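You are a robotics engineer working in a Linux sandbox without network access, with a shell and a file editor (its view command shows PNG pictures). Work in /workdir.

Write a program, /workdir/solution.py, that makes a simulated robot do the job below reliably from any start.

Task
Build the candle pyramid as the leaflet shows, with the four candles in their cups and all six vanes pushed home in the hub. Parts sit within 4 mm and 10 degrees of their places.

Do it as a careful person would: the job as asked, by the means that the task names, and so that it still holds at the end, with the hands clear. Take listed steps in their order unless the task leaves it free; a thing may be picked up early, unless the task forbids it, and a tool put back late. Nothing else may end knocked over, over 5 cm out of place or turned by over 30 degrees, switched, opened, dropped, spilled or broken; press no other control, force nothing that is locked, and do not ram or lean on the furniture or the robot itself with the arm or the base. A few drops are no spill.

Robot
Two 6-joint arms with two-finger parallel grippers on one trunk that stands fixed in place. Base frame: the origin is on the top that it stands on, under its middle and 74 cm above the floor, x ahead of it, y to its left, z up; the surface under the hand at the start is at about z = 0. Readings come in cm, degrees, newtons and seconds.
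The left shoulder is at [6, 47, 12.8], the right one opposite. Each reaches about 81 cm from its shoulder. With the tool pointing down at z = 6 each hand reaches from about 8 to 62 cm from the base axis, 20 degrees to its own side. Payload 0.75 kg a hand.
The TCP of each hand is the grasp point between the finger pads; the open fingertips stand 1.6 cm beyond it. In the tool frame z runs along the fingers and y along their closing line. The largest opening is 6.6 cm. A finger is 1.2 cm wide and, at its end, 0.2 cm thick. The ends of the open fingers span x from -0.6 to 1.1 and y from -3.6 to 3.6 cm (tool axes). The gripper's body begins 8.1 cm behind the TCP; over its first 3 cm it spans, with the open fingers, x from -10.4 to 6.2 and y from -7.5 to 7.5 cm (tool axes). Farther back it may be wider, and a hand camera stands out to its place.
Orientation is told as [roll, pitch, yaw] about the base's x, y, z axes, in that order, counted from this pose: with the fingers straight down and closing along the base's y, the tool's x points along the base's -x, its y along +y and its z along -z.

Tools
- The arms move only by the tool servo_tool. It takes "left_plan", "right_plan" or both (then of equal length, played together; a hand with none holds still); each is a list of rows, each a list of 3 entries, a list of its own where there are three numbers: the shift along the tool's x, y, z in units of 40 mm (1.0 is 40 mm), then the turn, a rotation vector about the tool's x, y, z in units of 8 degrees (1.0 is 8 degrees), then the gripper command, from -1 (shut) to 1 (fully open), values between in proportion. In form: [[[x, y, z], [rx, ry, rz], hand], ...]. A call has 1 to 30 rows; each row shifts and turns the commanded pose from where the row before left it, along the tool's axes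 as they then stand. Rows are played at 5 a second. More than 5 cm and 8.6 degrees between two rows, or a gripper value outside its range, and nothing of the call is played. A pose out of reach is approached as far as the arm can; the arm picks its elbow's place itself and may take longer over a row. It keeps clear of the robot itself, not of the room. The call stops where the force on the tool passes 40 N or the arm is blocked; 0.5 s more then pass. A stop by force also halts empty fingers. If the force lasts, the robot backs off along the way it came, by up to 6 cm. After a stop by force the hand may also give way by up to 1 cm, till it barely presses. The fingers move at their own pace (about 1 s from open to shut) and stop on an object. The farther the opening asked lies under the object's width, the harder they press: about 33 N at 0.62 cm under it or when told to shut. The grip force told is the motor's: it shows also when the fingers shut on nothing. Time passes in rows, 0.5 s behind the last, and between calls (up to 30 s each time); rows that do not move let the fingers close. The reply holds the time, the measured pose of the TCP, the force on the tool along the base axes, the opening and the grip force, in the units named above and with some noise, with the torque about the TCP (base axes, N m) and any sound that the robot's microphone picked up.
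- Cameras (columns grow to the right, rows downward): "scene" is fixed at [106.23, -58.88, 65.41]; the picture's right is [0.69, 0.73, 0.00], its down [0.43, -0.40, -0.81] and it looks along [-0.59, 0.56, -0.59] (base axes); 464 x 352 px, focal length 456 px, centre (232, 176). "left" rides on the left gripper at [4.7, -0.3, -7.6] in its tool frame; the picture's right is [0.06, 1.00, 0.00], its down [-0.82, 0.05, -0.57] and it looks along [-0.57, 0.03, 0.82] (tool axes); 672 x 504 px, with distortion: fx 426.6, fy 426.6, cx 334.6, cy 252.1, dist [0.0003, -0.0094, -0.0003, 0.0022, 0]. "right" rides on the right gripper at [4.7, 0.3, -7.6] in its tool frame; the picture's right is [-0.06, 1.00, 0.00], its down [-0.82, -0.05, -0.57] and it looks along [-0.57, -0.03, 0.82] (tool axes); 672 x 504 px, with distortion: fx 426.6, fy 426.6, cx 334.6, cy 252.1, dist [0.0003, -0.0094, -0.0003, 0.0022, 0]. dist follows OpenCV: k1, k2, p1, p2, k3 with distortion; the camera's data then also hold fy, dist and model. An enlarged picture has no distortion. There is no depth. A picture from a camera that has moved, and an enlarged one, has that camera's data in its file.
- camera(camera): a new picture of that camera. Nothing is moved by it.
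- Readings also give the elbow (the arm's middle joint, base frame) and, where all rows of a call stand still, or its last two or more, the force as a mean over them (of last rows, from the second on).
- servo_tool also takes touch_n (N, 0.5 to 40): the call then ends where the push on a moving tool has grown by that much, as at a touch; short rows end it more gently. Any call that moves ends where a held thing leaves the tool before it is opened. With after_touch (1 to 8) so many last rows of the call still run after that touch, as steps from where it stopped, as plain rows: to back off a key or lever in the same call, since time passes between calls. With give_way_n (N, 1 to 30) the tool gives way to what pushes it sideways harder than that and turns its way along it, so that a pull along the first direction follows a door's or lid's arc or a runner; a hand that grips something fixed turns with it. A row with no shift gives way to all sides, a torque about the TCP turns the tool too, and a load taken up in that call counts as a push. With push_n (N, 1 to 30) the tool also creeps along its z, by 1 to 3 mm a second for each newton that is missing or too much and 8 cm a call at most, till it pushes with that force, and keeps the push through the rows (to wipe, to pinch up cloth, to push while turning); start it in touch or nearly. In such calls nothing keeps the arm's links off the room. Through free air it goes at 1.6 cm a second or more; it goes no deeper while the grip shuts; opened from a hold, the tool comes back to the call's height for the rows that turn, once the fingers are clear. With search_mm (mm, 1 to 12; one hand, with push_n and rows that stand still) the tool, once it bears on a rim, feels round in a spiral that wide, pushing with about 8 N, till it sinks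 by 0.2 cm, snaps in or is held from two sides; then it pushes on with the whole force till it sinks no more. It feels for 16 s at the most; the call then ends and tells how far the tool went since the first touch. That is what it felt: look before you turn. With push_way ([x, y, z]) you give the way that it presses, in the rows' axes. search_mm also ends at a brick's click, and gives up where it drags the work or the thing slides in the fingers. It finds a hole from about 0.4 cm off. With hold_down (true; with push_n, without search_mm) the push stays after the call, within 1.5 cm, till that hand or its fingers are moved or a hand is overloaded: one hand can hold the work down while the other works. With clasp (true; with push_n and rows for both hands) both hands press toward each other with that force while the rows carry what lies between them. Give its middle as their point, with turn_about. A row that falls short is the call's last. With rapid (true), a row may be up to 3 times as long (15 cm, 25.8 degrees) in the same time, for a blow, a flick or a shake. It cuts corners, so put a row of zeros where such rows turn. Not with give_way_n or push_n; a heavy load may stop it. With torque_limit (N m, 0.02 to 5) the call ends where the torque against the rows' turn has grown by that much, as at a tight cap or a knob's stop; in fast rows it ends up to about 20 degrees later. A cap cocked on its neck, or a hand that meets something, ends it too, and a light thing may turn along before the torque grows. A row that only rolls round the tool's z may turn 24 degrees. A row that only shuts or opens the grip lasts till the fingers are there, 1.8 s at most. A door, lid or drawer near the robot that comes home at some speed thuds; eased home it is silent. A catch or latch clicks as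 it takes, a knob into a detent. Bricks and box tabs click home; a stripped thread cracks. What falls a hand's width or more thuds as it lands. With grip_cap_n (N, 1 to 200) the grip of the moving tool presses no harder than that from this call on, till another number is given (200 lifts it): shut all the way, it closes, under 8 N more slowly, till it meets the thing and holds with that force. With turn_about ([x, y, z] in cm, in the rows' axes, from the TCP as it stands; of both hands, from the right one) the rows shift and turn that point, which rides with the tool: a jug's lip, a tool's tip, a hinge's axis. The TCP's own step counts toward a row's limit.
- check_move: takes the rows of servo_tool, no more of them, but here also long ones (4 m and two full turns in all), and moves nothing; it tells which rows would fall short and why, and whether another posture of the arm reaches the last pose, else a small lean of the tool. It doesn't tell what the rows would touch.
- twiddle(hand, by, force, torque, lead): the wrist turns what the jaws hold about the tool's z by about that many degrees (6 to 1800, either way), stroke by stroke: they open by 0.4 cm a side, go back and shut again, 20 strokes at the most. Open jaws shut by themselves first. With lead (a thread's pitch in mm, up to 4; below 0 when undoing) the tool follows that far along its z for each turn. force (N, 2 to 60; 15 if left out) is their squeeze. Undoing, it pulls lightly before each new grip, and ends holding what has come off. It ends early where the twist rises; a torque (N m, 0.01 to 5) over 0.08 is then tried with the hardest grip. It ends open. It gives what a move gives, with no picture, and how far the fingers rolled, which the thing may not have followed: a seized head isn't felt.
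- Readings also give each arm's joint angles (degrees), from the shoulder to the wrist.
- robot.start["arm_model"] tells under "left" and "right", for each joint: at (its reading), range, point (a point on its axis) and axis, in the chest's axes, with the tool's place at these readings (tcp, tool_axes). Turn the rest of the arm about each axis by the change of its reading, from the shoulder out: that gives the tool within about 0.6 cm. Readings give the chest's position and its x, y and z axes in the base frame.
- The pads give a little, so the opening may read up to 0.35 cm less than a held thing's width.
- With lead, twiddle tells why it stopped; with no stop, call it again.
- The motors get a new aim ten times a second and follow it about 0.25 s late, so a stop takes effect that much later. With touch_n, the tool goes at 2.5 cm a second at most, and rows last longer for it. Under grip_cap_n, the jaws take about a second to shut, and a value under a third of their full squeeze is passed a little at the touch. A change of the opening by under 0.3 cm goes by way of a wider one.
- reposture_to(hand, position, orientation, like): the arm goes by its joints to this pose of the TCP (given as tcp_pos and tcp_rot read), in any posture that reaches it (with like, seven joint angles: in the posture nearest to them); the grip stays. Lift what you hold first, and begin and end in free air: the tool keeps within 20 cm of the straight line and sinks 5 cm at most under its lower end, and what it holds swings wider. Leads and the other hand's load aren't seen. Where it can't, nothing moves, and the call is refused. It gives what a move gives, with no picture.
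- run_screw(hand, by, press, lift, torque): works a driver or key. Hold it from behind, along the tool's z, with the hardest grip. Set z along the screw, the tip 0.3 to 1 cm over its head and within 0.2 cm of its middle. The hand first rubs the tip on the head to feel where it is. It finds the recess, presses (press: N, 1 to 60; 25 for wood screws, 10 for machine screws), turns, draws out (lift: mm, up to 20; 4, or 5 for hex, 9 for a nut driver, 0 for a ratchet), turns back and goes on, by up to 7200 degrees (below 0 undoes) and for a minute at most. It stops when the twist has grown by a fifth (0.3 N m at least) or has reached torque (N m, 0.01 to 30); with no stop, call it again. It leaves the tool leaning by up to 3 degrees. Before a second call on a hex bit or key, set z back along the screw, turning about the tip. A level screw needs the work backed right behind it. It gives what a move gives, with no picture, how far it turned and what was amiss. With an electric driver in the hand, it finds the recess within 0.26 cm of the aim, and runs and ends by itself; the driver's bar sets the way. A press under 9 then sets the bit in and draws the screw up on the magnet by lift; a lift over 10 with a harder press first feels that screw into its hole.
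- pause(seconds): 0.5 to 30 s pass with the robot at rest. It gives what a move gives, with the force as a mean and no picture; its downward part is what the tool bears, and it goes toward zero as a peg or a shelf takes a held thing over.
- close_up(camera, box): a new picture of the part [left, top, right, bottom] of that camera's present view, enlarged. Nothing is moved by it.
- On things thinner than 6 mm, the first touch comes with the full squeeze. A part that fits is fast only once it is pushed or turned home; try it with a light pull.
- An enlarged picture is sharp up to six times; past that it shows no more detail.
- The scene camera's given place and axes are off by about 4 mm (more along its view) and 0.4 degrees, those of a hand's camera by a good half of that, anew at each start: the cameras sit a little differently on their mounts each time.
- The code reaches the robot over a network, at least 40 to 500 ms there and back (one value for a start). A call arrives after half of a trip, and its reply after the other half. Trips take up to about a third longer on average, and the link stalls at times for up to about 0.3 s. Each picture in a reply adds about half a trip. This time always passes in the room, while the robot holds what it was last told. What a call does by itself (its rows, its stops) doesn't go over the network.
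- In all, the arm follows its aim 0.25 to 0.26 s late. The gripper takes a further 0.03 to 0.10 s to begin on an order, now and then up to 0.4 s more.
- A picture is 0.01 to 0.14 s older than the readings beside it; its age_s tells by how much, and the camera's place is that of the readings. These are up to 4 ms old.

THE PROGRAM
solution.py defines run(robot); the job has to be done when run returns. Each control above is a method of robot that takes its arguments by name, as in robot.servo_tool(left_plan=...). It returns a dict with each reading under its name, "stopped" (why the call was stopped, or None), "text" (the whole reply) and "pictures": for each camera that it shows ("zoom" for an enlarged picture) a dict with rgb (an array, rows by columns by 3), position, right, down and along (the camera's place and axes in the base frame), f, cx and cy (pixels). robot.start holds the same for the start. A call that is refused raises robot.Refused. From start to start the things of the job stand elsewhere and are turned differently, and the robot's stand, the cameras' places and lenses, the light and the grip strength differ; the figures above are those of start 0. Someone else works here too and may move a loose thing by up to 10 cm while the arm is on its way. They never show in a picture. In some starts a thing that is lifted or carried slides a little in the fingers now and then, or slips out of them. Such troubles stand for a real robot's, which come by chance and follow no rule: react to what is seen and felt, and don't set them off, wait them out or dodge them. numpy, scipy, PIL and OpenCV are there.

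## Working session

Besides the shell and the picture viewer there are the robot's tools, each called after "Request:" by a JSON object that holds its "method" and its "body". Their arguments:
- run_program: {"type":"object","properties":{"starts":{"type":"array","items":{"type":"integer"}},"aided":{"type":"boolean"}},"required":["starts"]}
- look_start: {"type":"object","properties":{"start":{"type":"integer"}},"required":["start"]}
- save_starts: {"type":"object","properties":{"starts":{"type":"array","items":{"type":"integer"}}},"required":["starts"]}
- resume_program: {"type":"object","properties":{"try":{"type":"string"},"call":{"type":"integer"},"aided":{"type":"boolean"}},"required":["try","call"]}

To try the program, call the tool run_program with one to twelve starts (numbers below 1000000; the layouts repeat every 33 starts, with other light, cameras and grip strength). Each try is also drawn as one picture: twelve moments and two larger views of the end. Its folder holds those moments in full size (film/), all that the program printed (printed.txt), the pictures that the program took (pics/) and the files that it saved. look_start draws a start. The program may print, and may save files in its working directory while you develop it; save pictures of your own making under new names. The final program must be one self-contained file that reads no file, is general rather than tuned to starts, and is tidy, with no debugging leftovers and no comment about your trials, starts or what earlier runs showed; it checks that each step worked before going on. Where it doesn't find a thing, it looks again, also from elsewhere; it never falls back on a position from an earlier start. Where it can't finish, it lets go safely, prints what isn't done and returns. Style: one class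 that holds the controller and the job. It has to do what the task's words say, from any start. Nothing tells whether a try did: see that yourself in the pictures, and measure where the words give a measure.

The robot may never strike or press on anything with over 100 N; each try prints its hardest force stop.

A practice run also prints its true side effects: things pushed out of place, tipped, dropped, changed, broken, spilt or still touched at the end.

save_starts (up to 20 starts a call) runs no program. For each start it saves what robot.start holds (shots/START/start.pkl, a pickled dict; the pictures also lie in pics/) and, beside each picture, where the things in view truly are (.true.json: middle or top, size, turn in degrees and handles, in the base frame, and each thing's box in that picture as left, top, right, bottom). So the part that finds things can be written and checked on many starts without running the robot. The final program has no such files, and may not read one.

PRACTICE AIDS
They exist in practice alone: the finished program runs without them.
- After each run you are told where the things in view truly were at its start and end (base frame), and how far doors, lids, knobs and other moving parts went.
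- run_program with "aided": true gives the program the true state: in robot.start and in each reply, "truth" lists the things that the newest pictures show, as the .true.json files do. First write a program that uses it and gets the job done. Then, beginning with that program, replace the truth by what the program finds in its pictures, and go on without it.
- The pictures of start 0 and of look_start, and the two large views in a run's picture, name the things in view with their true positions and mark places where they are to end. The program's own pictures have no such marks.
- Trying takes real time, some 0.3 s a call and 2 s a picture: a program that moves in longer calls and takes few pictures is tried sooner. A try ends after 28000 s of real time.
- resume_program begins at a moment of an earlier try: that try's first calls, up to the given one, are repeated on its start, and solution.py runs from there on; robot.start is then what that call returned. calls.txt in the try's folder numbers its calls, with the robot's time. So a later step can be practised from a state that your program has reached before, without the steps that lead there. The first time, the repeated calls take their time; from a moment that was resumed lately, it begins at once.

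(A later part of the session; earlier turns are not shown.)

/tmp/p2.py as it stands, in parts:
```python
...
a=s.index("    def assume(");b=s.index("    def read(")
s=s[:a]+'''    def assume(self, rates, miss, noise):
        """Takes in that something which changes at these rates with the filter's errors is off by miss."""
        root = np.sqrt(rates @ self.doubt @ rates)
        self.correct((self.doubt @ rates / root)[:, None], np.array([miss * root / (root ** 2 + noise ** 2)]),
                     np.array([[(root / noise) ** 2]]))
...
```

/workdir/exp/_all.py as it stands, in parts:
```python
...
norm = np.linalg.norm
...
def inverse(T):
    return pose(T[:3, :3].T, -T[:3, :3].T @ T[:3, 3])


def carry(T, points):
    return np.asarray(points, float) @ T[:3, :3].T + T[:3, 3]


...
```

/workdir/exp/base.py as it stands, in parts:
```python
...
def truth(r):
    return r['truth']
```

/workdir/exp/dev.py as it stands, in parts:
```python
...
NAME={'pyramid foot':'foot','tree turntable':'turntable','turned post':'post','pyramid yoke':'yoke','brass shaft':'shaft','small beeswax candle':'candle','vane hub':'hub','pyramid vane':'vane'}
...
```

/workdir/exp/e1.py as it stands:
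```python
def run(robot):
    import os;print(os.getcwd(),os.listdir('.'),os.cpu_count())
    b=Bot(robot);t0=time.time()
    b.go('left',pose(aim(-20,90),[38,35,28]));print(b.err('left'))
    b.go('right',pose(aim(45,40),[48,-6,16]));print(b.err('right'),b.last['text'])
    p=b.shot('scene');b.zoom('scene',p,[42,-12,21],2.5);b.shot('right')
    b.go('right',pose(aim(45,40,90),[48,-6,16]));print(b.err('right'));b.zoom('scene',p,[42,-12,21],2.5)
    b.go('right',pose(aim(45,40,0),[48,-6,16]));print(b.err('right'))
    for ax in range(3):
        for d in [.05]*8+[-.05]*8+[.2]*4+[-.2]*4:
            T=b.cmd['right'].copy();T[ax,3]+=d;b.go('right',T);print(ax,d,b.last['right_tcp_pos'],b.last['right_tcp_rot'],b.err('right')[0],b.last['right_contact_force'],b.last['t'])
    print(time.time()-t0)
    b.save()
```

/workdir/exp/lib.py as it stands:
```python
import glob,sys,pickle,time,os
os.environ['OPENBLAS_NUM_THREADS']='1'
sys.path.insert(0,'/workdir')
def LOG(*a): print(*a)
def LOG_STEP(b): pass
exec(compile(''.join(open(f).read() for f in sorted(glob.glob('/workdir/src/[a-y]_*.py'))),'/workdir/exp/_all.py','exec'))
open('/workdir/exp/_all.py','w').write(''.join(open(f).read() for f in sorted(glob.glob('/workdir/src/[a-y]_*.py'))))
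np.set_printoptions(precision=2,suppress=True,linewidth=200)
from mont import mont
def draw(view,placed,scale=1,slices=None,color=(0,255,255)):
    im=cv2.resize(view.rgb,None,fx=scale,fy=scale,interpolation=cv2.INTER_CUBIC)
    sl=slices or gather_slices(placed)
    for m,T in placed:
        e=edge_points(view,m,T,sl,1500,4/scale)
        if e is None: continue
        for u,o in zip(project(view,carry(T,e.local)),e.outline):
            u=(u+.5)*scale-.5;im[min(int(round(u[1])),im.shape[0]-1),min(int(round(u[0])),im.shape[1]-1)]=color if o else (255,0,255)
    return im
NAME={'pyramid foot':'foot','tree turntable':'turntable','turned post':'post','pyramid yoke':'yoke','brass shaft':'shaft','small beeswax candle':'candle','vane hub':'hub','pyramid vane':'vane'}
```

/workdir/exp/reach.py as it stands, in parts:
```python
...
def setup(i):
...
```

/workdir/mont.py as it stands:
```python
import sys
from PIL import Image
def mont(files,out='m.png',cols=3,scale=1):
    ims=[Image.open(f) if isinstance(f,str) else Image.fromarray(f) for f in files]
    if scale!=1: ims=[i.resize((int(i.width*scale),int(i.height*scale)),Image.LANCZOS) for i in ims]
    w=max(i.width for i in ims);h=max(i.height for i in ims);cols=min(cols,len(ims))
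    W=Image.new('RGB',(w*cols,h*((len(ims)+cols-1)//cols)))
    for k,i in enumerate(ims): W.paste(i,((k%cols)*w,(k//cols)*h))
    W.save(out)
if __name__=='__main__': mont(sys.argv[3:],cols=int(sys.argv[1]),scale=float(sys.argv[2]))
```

```bash
cd /workdir/exp; cat > lay.py <<'E'
from reach import *
for i in range(33):
    b=setup(i);T=truth(i);B=inverse(b.board.local);o=f'{i:2d} board({b.board.local[0,3]:.0f},{b.board.local[1,3]:.0f}) '
    for n in ('foot','yoke','hub','turntable'):
        for t in T:
            if NAME.get(t['name'])==n:
                c=carry(B,np.array(t['centre'],float));d=min(norm((np.array(t['centre'])-a.shoulder)[:2]) for a in b.arms)
                o+=f"{n[:2]}({c[0]:5.1f},{c[1]:5.1f},{c[2]:.1f}) d{d:.0f} "+(f"y{t['yaw']%180:3.0f} " if n in('yoke','foot') else '')+(f"T{t['tilt']} " if t['tilt']>3 else '')+'| '
    print(o)
E
python3 lay.py; awk '/^\[/' ../runs/027_start5/log.txt | grep -v "doubt" | awk '/prepare yoke/{c=1} c' | head -30 | cut -c1-200
```

```text
 0 board(51,-2) fo( -3.4, -0.1,2.9) d62 y 90 | yo( 13.1,  7.6,2.0) d72 y121 | hu(-10.8,-14.7,4.4) d46 | tu( 10.6,-17.9,3.8) d62 | 
 1 board(52,5) fo( -0.0,  0.7,2.9) d62 y  6 | yo( 18.8,-20.0,1.2) d72 y 92 T90 | hu(-20.1,-32.9,3.0) d32 | tu(  7.4,-16.1,3.8) d64 | 
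 2 board(57,6) fo( -6.6,  1.3,2.9) d60 y175 | yo( 10.1, -0.0,2.0) d74 y 90 | hu(-19.6,-35.4,2.4) d36 T60 | tu(  8.9,-18.2,3.8) d69 | 
 3 board(51,-5) fo( -3.1, -1.2,2.9) d59 y 10 | yo( 14.8,  5.8,2.0) d76 y 62 | hu(-17.8,-26.7,3.0) d31 | tu( 14.1,-23.9,3.8) d61 | 
 4 board(52,5) fo( -7.1, -5.5,2.9) d61 y106 | yo( 13.6,  4.3,2.0) d71 y 54 | hu(-18.9,-32.2,3.0) d34 | tu( 14.1,-18.6,3.8) d69 | 
 5 board(52,5) fo( -3.1, -0.1,2.9) d60 y 90 | yo( 17.4, 16.6,1.5) d68 y 85 T29 | hu(-10.6,-14.6,4.4) d52 | tu( 14.8,-18.8,3.8) d69 | 
 6 board(53,5) fo( -3.2, -0.1,2.9) d61 y 91 | yo( 10.5,-13.3,2.0) d69 y 71 | hu(-10.6,-14.6,4.4) d52 | tu( 13.9,-35.1,3.8) d63 | 
 7 board(51,2) fo( -3.1, -0.1,2.9) d62 y 90 | yo( 13.4, -4.5,2.0) d73 y133 | hu( -7.1,-13.3,4.4) d52 | tu( 13.0,-18.5,3.8) d65 | 
 8 board(52,-1) fo( -7.5, -6.4,2.9) d55 y 90 | yo( 14.1, -2.2,2.0) d74 y 79 | hu( 18.8,-25.3,2.9) d67 T81 | tu(  7.4,-16.1,3.8) d60 | 
 9 board(52,5) fo( -3.8, -1.7,2.9) d61 y  3 | yo( 13.1, -7.2,2.0) d74 y 92 | hu(-20.5,-33.1,3.0) d32 | tu( 14.3,-26.5,3.8) d66 | 
10 board(52,6) fo( -3.1, -0.1,2.9) d60 y 89 | yo( 13.6,  0.0,2.0) d73 y 47 | hu(-10.7,-14.6,4.4) d52 | tu(  3.4,-17.4,3.8) d61 | 
11 board(53,3) fo( -3.1, -0.0,2.9) d62 y 92 | yo( 14.6,  2.4,2.0) d74 y100 | hu(-10.6,-14.6,4.4) d51 | tu( 12.1,-17.4,3.8) d68 | 
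12 board(57,4) fo( -3.5, -0.1,2.9) d64 y 88 | yo( 14.5,  2.7,2.0) d77 y101 | hu(-18.7,-26.2,3.0) d41 | tu( 15.4,-17.2,3.8) d74 | 
13 board(52,-0) fo( -3.1, -0.1,2.9) d63 y 92 | yo(  9.1,  6.3,2.0) d68 y 95 | hu(-16.6,-30.4,4.4) d35 | tu( 14.5,-22.7,3.8) d66 | 
14 board(53,5) fo( -3.0, -0.1,2.9) d61 y 91 | yo( 12.1,-16.1,2.0) d69 y153 | hu(-19.6,-27.8,2.4) d36 T60 | tu( 14.5,-27.0,3.8) d66 | 
15 board(52,-3) fo( -6.0, -0.0,2.9) d59 y177 | yo( 11.6, 13.3,2.0) d69 y174 | hu( 11.6,  4.2,4.4) d74 | tu( 11.5, -9.4,3.8) d67 | 
16 board(52,7) fo( -5.5,  0.2,2.9) d57 y170 | yo(  8.2,  8.5,2.0) d63 y 99 | hu(-10.7,-14.6,4.4) d53 | tu( 12.9,-15.2,3.8) d70 | 
17 board(52,4) fo( -3.4, -0.1,2.9) d60 y 88 | yo( 13.0, -2.4,2.0) d75 y121 | hu(-16.2,-27.0,4.4) d38 | tu( 15.8,-16.5,3.8) d70 | 
18 board(51,-6) fo( -3.2, -0.1,2.9) d59 y 89 | yo( 13.5,  5.7,2.0) d75 y 96 | hu(-20.9,-31.0,3.0) d26 | tu( 15.1,-22.9,3.8) d63 | 
19 board(52,-5) fo(  1.6, -2.7,2.9) d62 y148 | yo( 16.3,  0.2,2.0) d75 y 91 | hu(-20.0,-26.6,3.0) d30 | tu( 15.1,-28.8,3.8) d63 | 
20 board(57,-2) fo( -7.4, -6.2,2.9) d58 y 76 | yo( 10.5, -0.2,2.0) d75 y 89 | hu(-17.9,-30.7,3.0) d35 | tu( 10.2,-18.1,3.8) d66 | 
21 board(52,4) fo( -3.5, -0.1,2.9) d60 y 90 | yo( 10.9,  7.0,2.0) d67 y 65 | hu(-10.8,-14.7,4.4) d51 | tu( 12.2, -9.7,3.8) d71 | 
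22 board(52,7) fo( -7.7,  0.2,2.9) d55 y  7 | yo( 11.8, -3.1,2.0) d72 y 80 | hu( -7.9,-45.1,3.0) d40 | tu(  7.3,-16.1,3.8) d66 | 
23 board(52,-4) fo( -3.6, -6.3,2.9) d56 y178 | yo( 10.5, -0.2,2.0) d71 y 92 | hu(-12.4,-44.0,3.0) d35 | tu( 14.6,-32.5,3.8) d62 | 
24 board(52,4) fo(  5.1, -0.0,2.9) d67 y177 | yo( 18.5,  8.9,0.6) d73 y 89 | hu( 14.4,-26.0,4.4) d65 | tu(  7.3,-16.0,3.8) d64 | 
25 board(51,5) fo( -3.0, -0.1,2.9) d60 y 92 | yo( 14.0,  7.3,2.0) d68 y117 | hu(-10.6,-14.6,4.4) d51 | tu(  6.1,-16.1,3.8) d63 | 
26 board(52,6) fo( -9.3, -0.2,2.9) d55 y178 | yo( 10.2, -0.0,2.0) d69 y 91 | hu(  8.7,-14.6,4.4) d67 | tu(-17.9,-37.5,3.5) d33 T18 | 
27 board(57,-1) fo( -7.9, -3.8,2.9) d60 y  9 | yo(  5.6,-20.5,2.0) d62 y175 | hu(-17.8,-30.1,3.0) d37 | tu( 14.2,-28.0,3.8) d68 | 
28 board(56,-1) fo( -3.9, -5.8,2.9) d62 y 70 | yo( 11.0, 12.5,2.0) d70 y177 | hu(-19.0,-38.7,3.0) d33 | tu( 16.0,-21.4,3.8) d71 | 
29 board(52,6) fo( -3.4, -0.1,2.9) d59 y 89 | yo( 10.1,  0.1,2.0) d69 y 89 | hu( -4.1,-44.3,3.0) d42 | tu( 10.5,-18.5,3.8) d65 | 
30 board(52,5) fo( -3.1, -0.1,2.9) d60 y 90 | yo( 17.5,  2.4,1.5) d74 y 95 T29 | hu(-19.7,-35.6,3.0) d31 | tu( 10.9,-16.0,3.8) d67 | 
31 board(51,3) fo( -3.1, -0.1,2.9) d61 y 91 | yo( 10.4, -0.3,2.0) d70 y 91 | hu(-14.2,-44.2,3.0) d32 | tu(  9.2,-15.7,3.8) d64 | 
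32 board(52,4) fo( -3.0, -0.1,2.9) d61 y 91 | yo( 14.0,  0.7,2.0) d74 y 87 | hu(-10.6,-14.5,4.4) d51 | tu( 15.6,-17.3,3.8) d71 | 
[21 47s] prepare yoke None ('left', np.float64(11.3), 'left', np.float64(1.4))
[23 64s]   look left f427 yoke+.78/z1.6/s.7
[24 64s]   look scene f1997 yoke+.98/z.5/s.9
[24 64s] moved [-0.01 -0.02  0.02] [ 0.84  0.81 -0.39]
[25 67s]   home_in [ 0.05  0.05 -0.06]
[26 69s]   home_in [ 0.05  0.13 -0.07]
[27 71s] gripped yoke 0.01 2.4 25.6
[29 75s] TROUBLE the fingers did not get a good hold of the yoke
[29 75s] STEP 0 cpu 36 real 132 MB 197
[42 89s]   look scene f415 foot+.91/z.3/s.7 turn+.92/z.4/s.5 post+.93/z.6/s.7 post+.91/z.7/s.7 yoke-.30/z1.9/s.9 shaf+.85/z1.9/s.9 cand+.79>>>.91/z.9/s.7 cand+.80/z.6/s.6 cand+.89/z.6/s.6 cand+.77/z.7
[43 89s]   look scene f1997 yoke-.25/z2.5/s.9
[45 100s]   look left f1039 yoke-.37/z3.4/s.9
[47 107s]   look right f1039 yoke-.48/z5.3/s.9
[47 107s] LOST yoke [69.39 21.75  1.38]
[59 119s] STEP 0 cpu 44 real 195 MB 197
[59 119s] prepare yoke None None
[59 119s] STEP 0 cpu 52 real 204 MB 197
[59 119s] prepare hub 1.08 None
[59 119s] STEP 0 cpu 55 real 207 MB 353
[59 119s] plan turntable right 0.73 direct
[62 145s]   look right f427 turn+.75/z1.3/s.5
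[63 145s]   look scene f2493 turn+.93/z.6/s.5
[63 145s] moved [-0.08  0.06  0.06] [0.31 0.16 0.34]
[64 148s]   home_in [-0.17 -0.   -0.05]
[65 150s]   home_in [-0.13  0.11 -0.14]
[67 152s]   home_in [-0.1   0.18  0.03]
[69 154s]   home_in [-0.02  0.11  0.08]
[70 155s] gripped turntable 1.61 1.78 32.7
[72 157s]   look right f427 turn+.73/z.3/s.4
[75 165s]   look right f427 foot?.97/z.3/s.1 turn+.72/z.2/s.4
```

```bash
cd /workdir; d=runs/027_start5; python3 mont.py 3 0.9 $d/ov/0023_left.jpg $d/ov/0024_scene.jpg $d/ov/0043_scene.jpg $d/ov/0045_left.jpg $d/ov/0047_right.jpg shots/24/pics/000_scene.png; grep -n "adopt" $d/log.txt; ls shots/24/pics
```

```text
2:[15 13s] candle adopt False 0.83
3:[15 13s] candle adopt False 0.78
4:[15 13s] yoke adopt True 0.98
5:[15 13s] hub adopt False 0.8
000_left.json
000_left.png
000_left.true.json
000_right.json
000_right.png
000_right.true.json
000_scene.json
000_scene.png
000_scene.true.json
```

View /workdir/m.png

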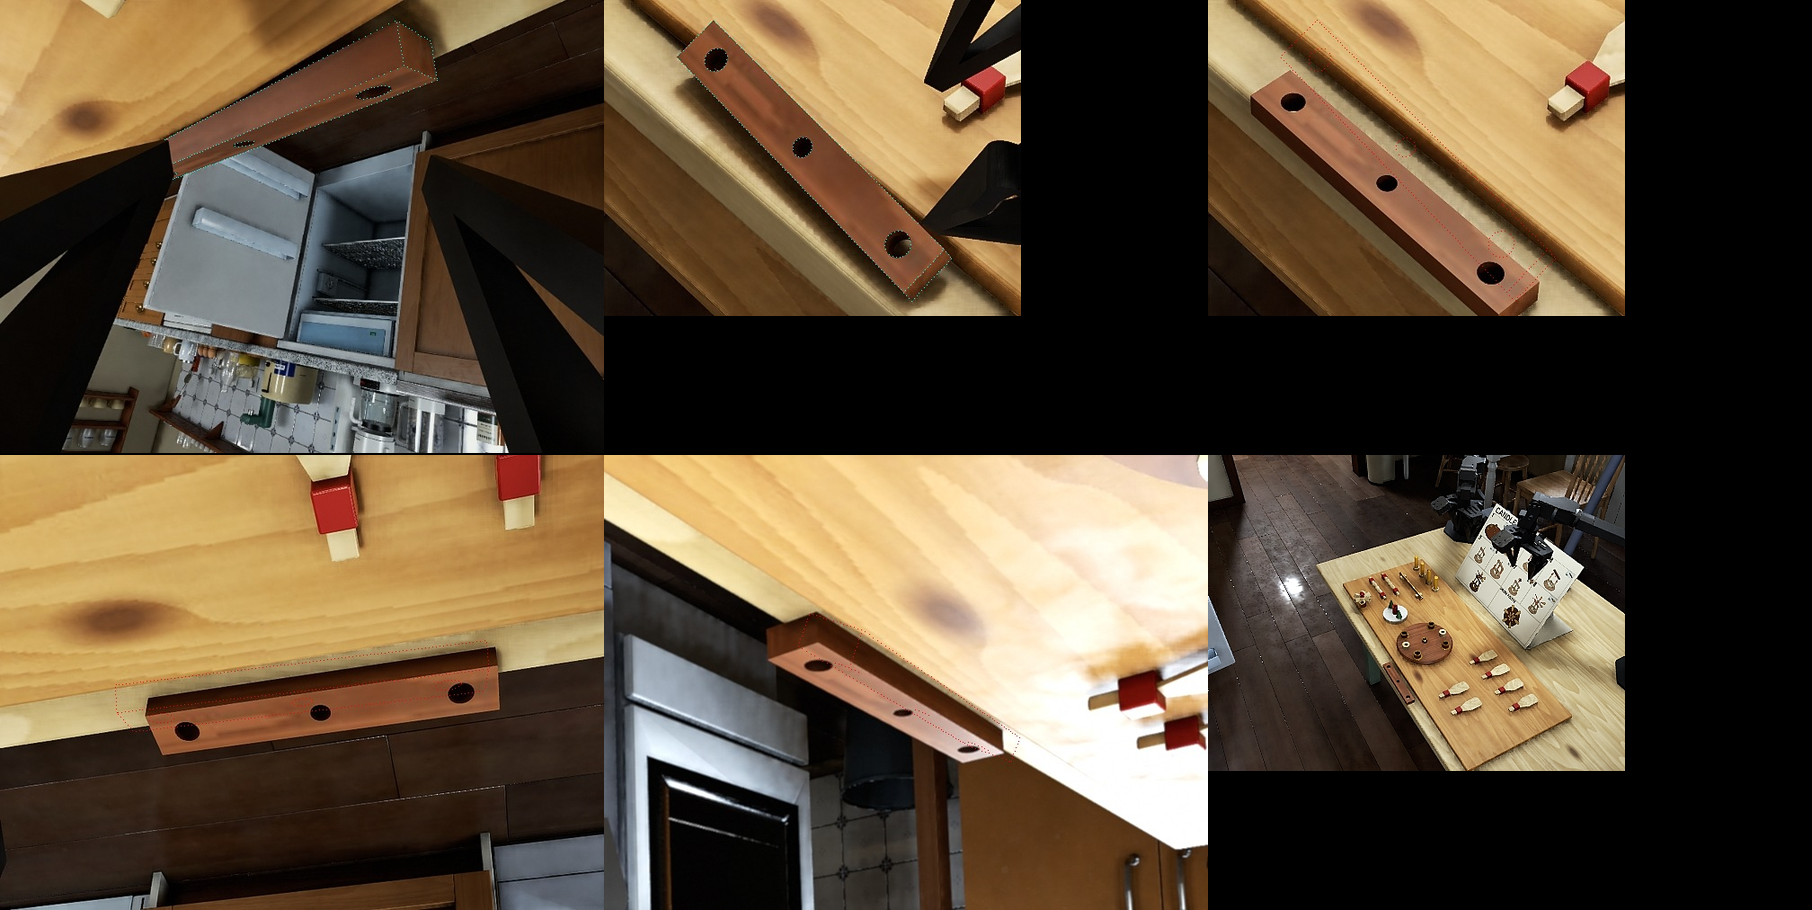

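```bash
cd /workdir; awk '/plan hub/{c=1} c' runs/027_start7/log.txt | grep -v "doubt\|home_in" | awk '/slipped|LOST|not where/{c=1} {l[NR]=$0} c&&!d{for(i=NR-14;i<NR;i++)print l[i];d=1} c' | head -48 | cut -c1-210; grep -h TROUBLE runs/027_start{2,7,26}/log.txt | cut -c1-100
```

```text
[452 775s] STEP 5 cpu 99 real 1719 MB 304
[455 791s]   look left f427 hub+.74/z.3/s.5
[456 791s]   look scene f2362 hub+.76/z.5/s.2
[461 800s]   look left f427 hub+.82/z1.3/s.5
[462 800s]   look scene f2366 hub+.81/z1.4/s.2
[462 800s] STEP 5 cpu 100 real 1768 MB 304
[462 800s] plan vane left 0.27 direct
[462 800s] plan hub left 0.99 direct
[464 806s]   look left f427 hub+.74/z.6/s.6
[465 806s]   look scene f2363 hub+.86/z1.1/s.2
[465 806s] moved [0.01 0.02 0.  ] [-0.01  0.33  0.03]
[468 812s] gripped hub 1.5 1.55 24.8
[470 814s]   look left f427 hub+.76/z.7/s.5
[471 818s] TEXT servo_tool stopped in row 10 (left hand): the held thing left the tool; the commanded pose is now the measured one stopped in row 10 (left hand): the held thing left the tool; the commanded pose
[471 818s] LOST hub [39.82 -7.46 15.67]
[473 820s] TROUBLE the hub slipped out of the fingers
[473 820s] STEP 5 cpu 104 real 1805 MB 325
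[486 830s]   look scene f394 foot+.90/z.9/s.5 turn+.85/z.7/s.5 post+.92/z.4/s.4 post+.91/z1.0/s.4 yoke+.95/z.5/s.8 shaf+.93/z1.9/s.5 cand+.84/z.9/s.7 cand+.80/z.6/s.7 cand+.84/z.7/s.7 cand+.87/z.6/s.8 vane+.97/
[498 847s]   look left f427 foot+.85/z1.5/s.5 turn+.84/z.8/s.3 post+.89/z1.1/s.5 post?.77/z.7/s.0 yoke+.83/z.9/s.3 vane+.95/z1.5/s.8 vane+.95/z.5/s.8
[500 852s]   look right f427 foot+.84/z.6/s.5 turn+.80/z1.0/s.3 post+.83/z1.3/s.5 yoke+.87/z1.2/s.4 vane+.97/z1.8/s.5
[502 856s]   look left f427 vane+.96/z1.1/s.5 vane+.93/z.8/s.8 vane+.87/z1.5/s.8 vane+.96/z1.1/s.7 vane+.94/z2.6/s.8 vane+.96/z1.3/s.8
[504 860s]   look right f427 cand+.79/z1.0/s.9 cand-.63/z1.1/s1.0 cand+.72/z.6/s1.0
[506 866s]   look left f427 foot+.86/z.5/s.3 turn+.84/z1.0/s.4 post+.91/z.5/s.5 shaf+.95/z2.7/s.2 vane+.94/z.6/s.8 vane+.95/z.8/s.7
[508 870s]   look right f427 foot+.89/z.6/s.4 turn+.87/z1.5/s.4 post+.87/z1.2/s.5 shaf+.89/z.2/s.3
[510 875s]   look left f427 foot+.88/z1.0/s.2 post?.75/z.2/s.0 vane+.95/z1.5/s.9 vane+.98/z1.4/s1.0
[512 881s]   look right f427 foot+.78/z1.2/s.3 turn+.78/z.9/s.1 post?.89/z.6/s.1 cand+.75/z1.7/s.9
[514 887s]   look left f427 vane+.91/z1.3/s.9 vane+.90/z1.9/s.9
[516 892s] STEP 5 cpu 113 real 1925 MB 325
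[516 892s] TROUBLE the hub is not to be found
[516 892s] STEP 5 cpu 113 real 1925 MB 325
[528 903s]   look scene f394 foot+.90/z.8/s.5 turn+.85/z.9/s.5 post+.92/z.5/s.5 post+.93/z.5/s.4 yoke+.94/z.5/s.8 shaf+.92/z.7/s.5 cand+.83/z.9/s.7 cand+.80/z.6/s.7 cand+.84/z.8/s.7 cand+.84/z.6/s.8 vane+.95/z1
[540 920s]   look left f427 foot+.89/z.6/s.5 turn+.82/z.8/s.3 post+.86/z.9/s.5 post?.75/z.6/s.0 yoke+.90/z.6/s.3 vane+.96/z.9/s.8 vane+.91/z.5/s.8
[542 924s]   look right f427 foot+.84/z.4/s.5 turn+.76/z.7/s.3 post+.83/z1.1/s.5 yoke+.87/z1.3/s.4 vane+.97/z1.6/s.5
[544 929s]   look left f427 vane+.99/z2.1/s.4 vane+.96/z2.0/s.8 vane+.96/z1.1/s.8 vane+.94/z1.1/s.8 vane+.94/z.8/s.8 vane+.95/z1.2/s.8
[546 933s]   look right f427 cand+.78/z.8/s.9 cand+.70/z1.1/s1.0 cand+.73/z.5/s1.0
[548 938s]   look left f427 foot+.89/z.6/s.4 turn+.87/z.8/s.4 post+.89/z.6/s.5 shaf+.93/z1.0/s.4 vane+.95/z.4/s.8 vane+.94/z.7/s.7
[550 943s]   look right f427 foot+.87/z1.1/s.3 turn+.83/z1.5/s.4 post+.89/z1.0/s.5 shaf+.89/z.3/s.3
[552 948s]   look left f427 foot+.86/z1.0/s.2 post?.75/z.3/s.0 vane+.95/z1.5/s.9 vane+.98/z1.2/s1.0
[554 953s]   look right f427 foot+.78/z.6/s.3 turn+.75/z.6/s.1 post?.85/z.7/s.1 cand+.75/z.9/s.9
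[556 959s]   look left f427 vane+.91/z1.3/s.9 vane+.90/z1.1/s.9
[558 965s] STEP 5 cpu 121 real 2040 MB 325
[558 965s] TROUBLE the hub is not to be found
[558 965s] STEP 5 cpu 121 real 2040 MB 325
[570 975s]   look scene f394 foot+.90/z.8/s.5 turn+.85/z.9/s.4 post+.92/z.4/s.5 post+.93/z.4/s.4 yoke+.95/z.6/s.8 shaf+.92/z1.8/s.5 cand+.84/z1.1/s.8 cand+.81/z.6/s.7 cand+.85/z.7/s.7 cand+.83/z.6/s.7 vane+.96/
[582 992s]   look left f427 foot+.87/z.7/s.5 turn+.80/z.8/s.3 post+.89/z.7/s.5 post?.84/z.4/s.0 yoke+.87/z.6/s.3 vane+.95/z.8/s.8 vane+.94/z.4/s.8
[584 997s]   look right f427 foot+.84/z.5/s.5 turn+.77/z.7/s.3 post+.84/z1.1/s.5 yoke+.87/z1.3/s.4 vane+.99/z1.7/s.6
[586 1001s]   look left f427 vane+.96/z.2/s.5 vane+.94/z.6/s.8 vane+.95/z1.0/s.8 vane+.90/z.5/s.8 vane+.95/z.7/s.8 vane+.95/z.7/s.8
[588 1006s]   look right f427 cand+.77/z.8/s.9 cand-.60/z.7/s1.0 cand+.73/z.4/s1.0
[99 143s] TROUBLE the post is not where it was
[123 156s] TROUBLE no hand can bring the post to its seat
[134 156s] TROUBLE no hand can bring the post to its seat
[145 156s] TROUBLE no hand can bring the post to its seat
[156 156s] TROUBLE no hand can bring the post to its seat
[167 156s] TROUBLE no hand can bring the post to its seat
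[178 156s] TROUBLE no hand can bring the post to its seat
[189 156s] TROUBLE no hand can bring the post to its seat
[28 67s] TROUBLE the turntable is not where it was
[272 471s] TROUBLE the hub cannot be seen well enough at its seat
[320 547s] TROUBLE the hub cannot be seen well enough at its seat
[393 685s] TROUBLE the hub cannot be seen well enough at its seat
[439 763s] TROUBLE the hub cannot be seen well enough at its seat
[473 820s] TROUBLE the hub slipped out of the fingers
[516 892s] TROUBLE the hub is not to be found
[558 965s] TROUBLE the hub is not to be found
[236 335s] TROUBLE the hub cannot be seen well enough at its seat
[283 396s] TROUBLE the hub cannot be seen well enough at its seat
[338 478s] TROUBLE the hub cannot be seen well enough at its seat
[387 539s] TROUBLE the hub cannot be seen well enough at its seat
[491 676s] TROUBLE the hub does not go home
[528 726s] TROUBLE the hub cannot be seen well enough at its seat
[592 812s] TROUBLE the hub cannot be seen well enough at its seat
```

```bash
cd /workdir; ls; wc -l src/*.py; cat build.sh; cat /tmp/e1.py
```

```text
__pycache__
build.sh
exp
m.png
m2.png
m_scene.png
mont.py
pics
resume.txt
runs
shots
solution.py
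src
src_v1
start0
tr.py
   247 src/a_geom.py
    88 src/a_kin.py
   292 src/a_parts.py
   190 src/b_view.py
   214 src/c_fit.py
   163 src/d_state.py
   256 src/e_look.py
   188 src/f_plan.py
   151 src/g_move.py
   126 src/h_find.py
   213 src/i_hand.py
   210 src/j_job.py
     8 src/z_run.py
  2346 total
#!/bin/bash
# build.sh RUNFILE : dev build
cd /workdir; (echo "import os; os.environ['OPENBLAS_NUM_THREADS']='1'"; cat src/[a-y]_*.py exp/dev.py $1) > solution.py; python3 -m py_compile solution.py && echo built
import re
def sub(f,a,b,n=1):
    s=open(f).read(); assert s.count(a)>=1,(f,a); open(f,'w').write(s.replace(a,b,n))
```

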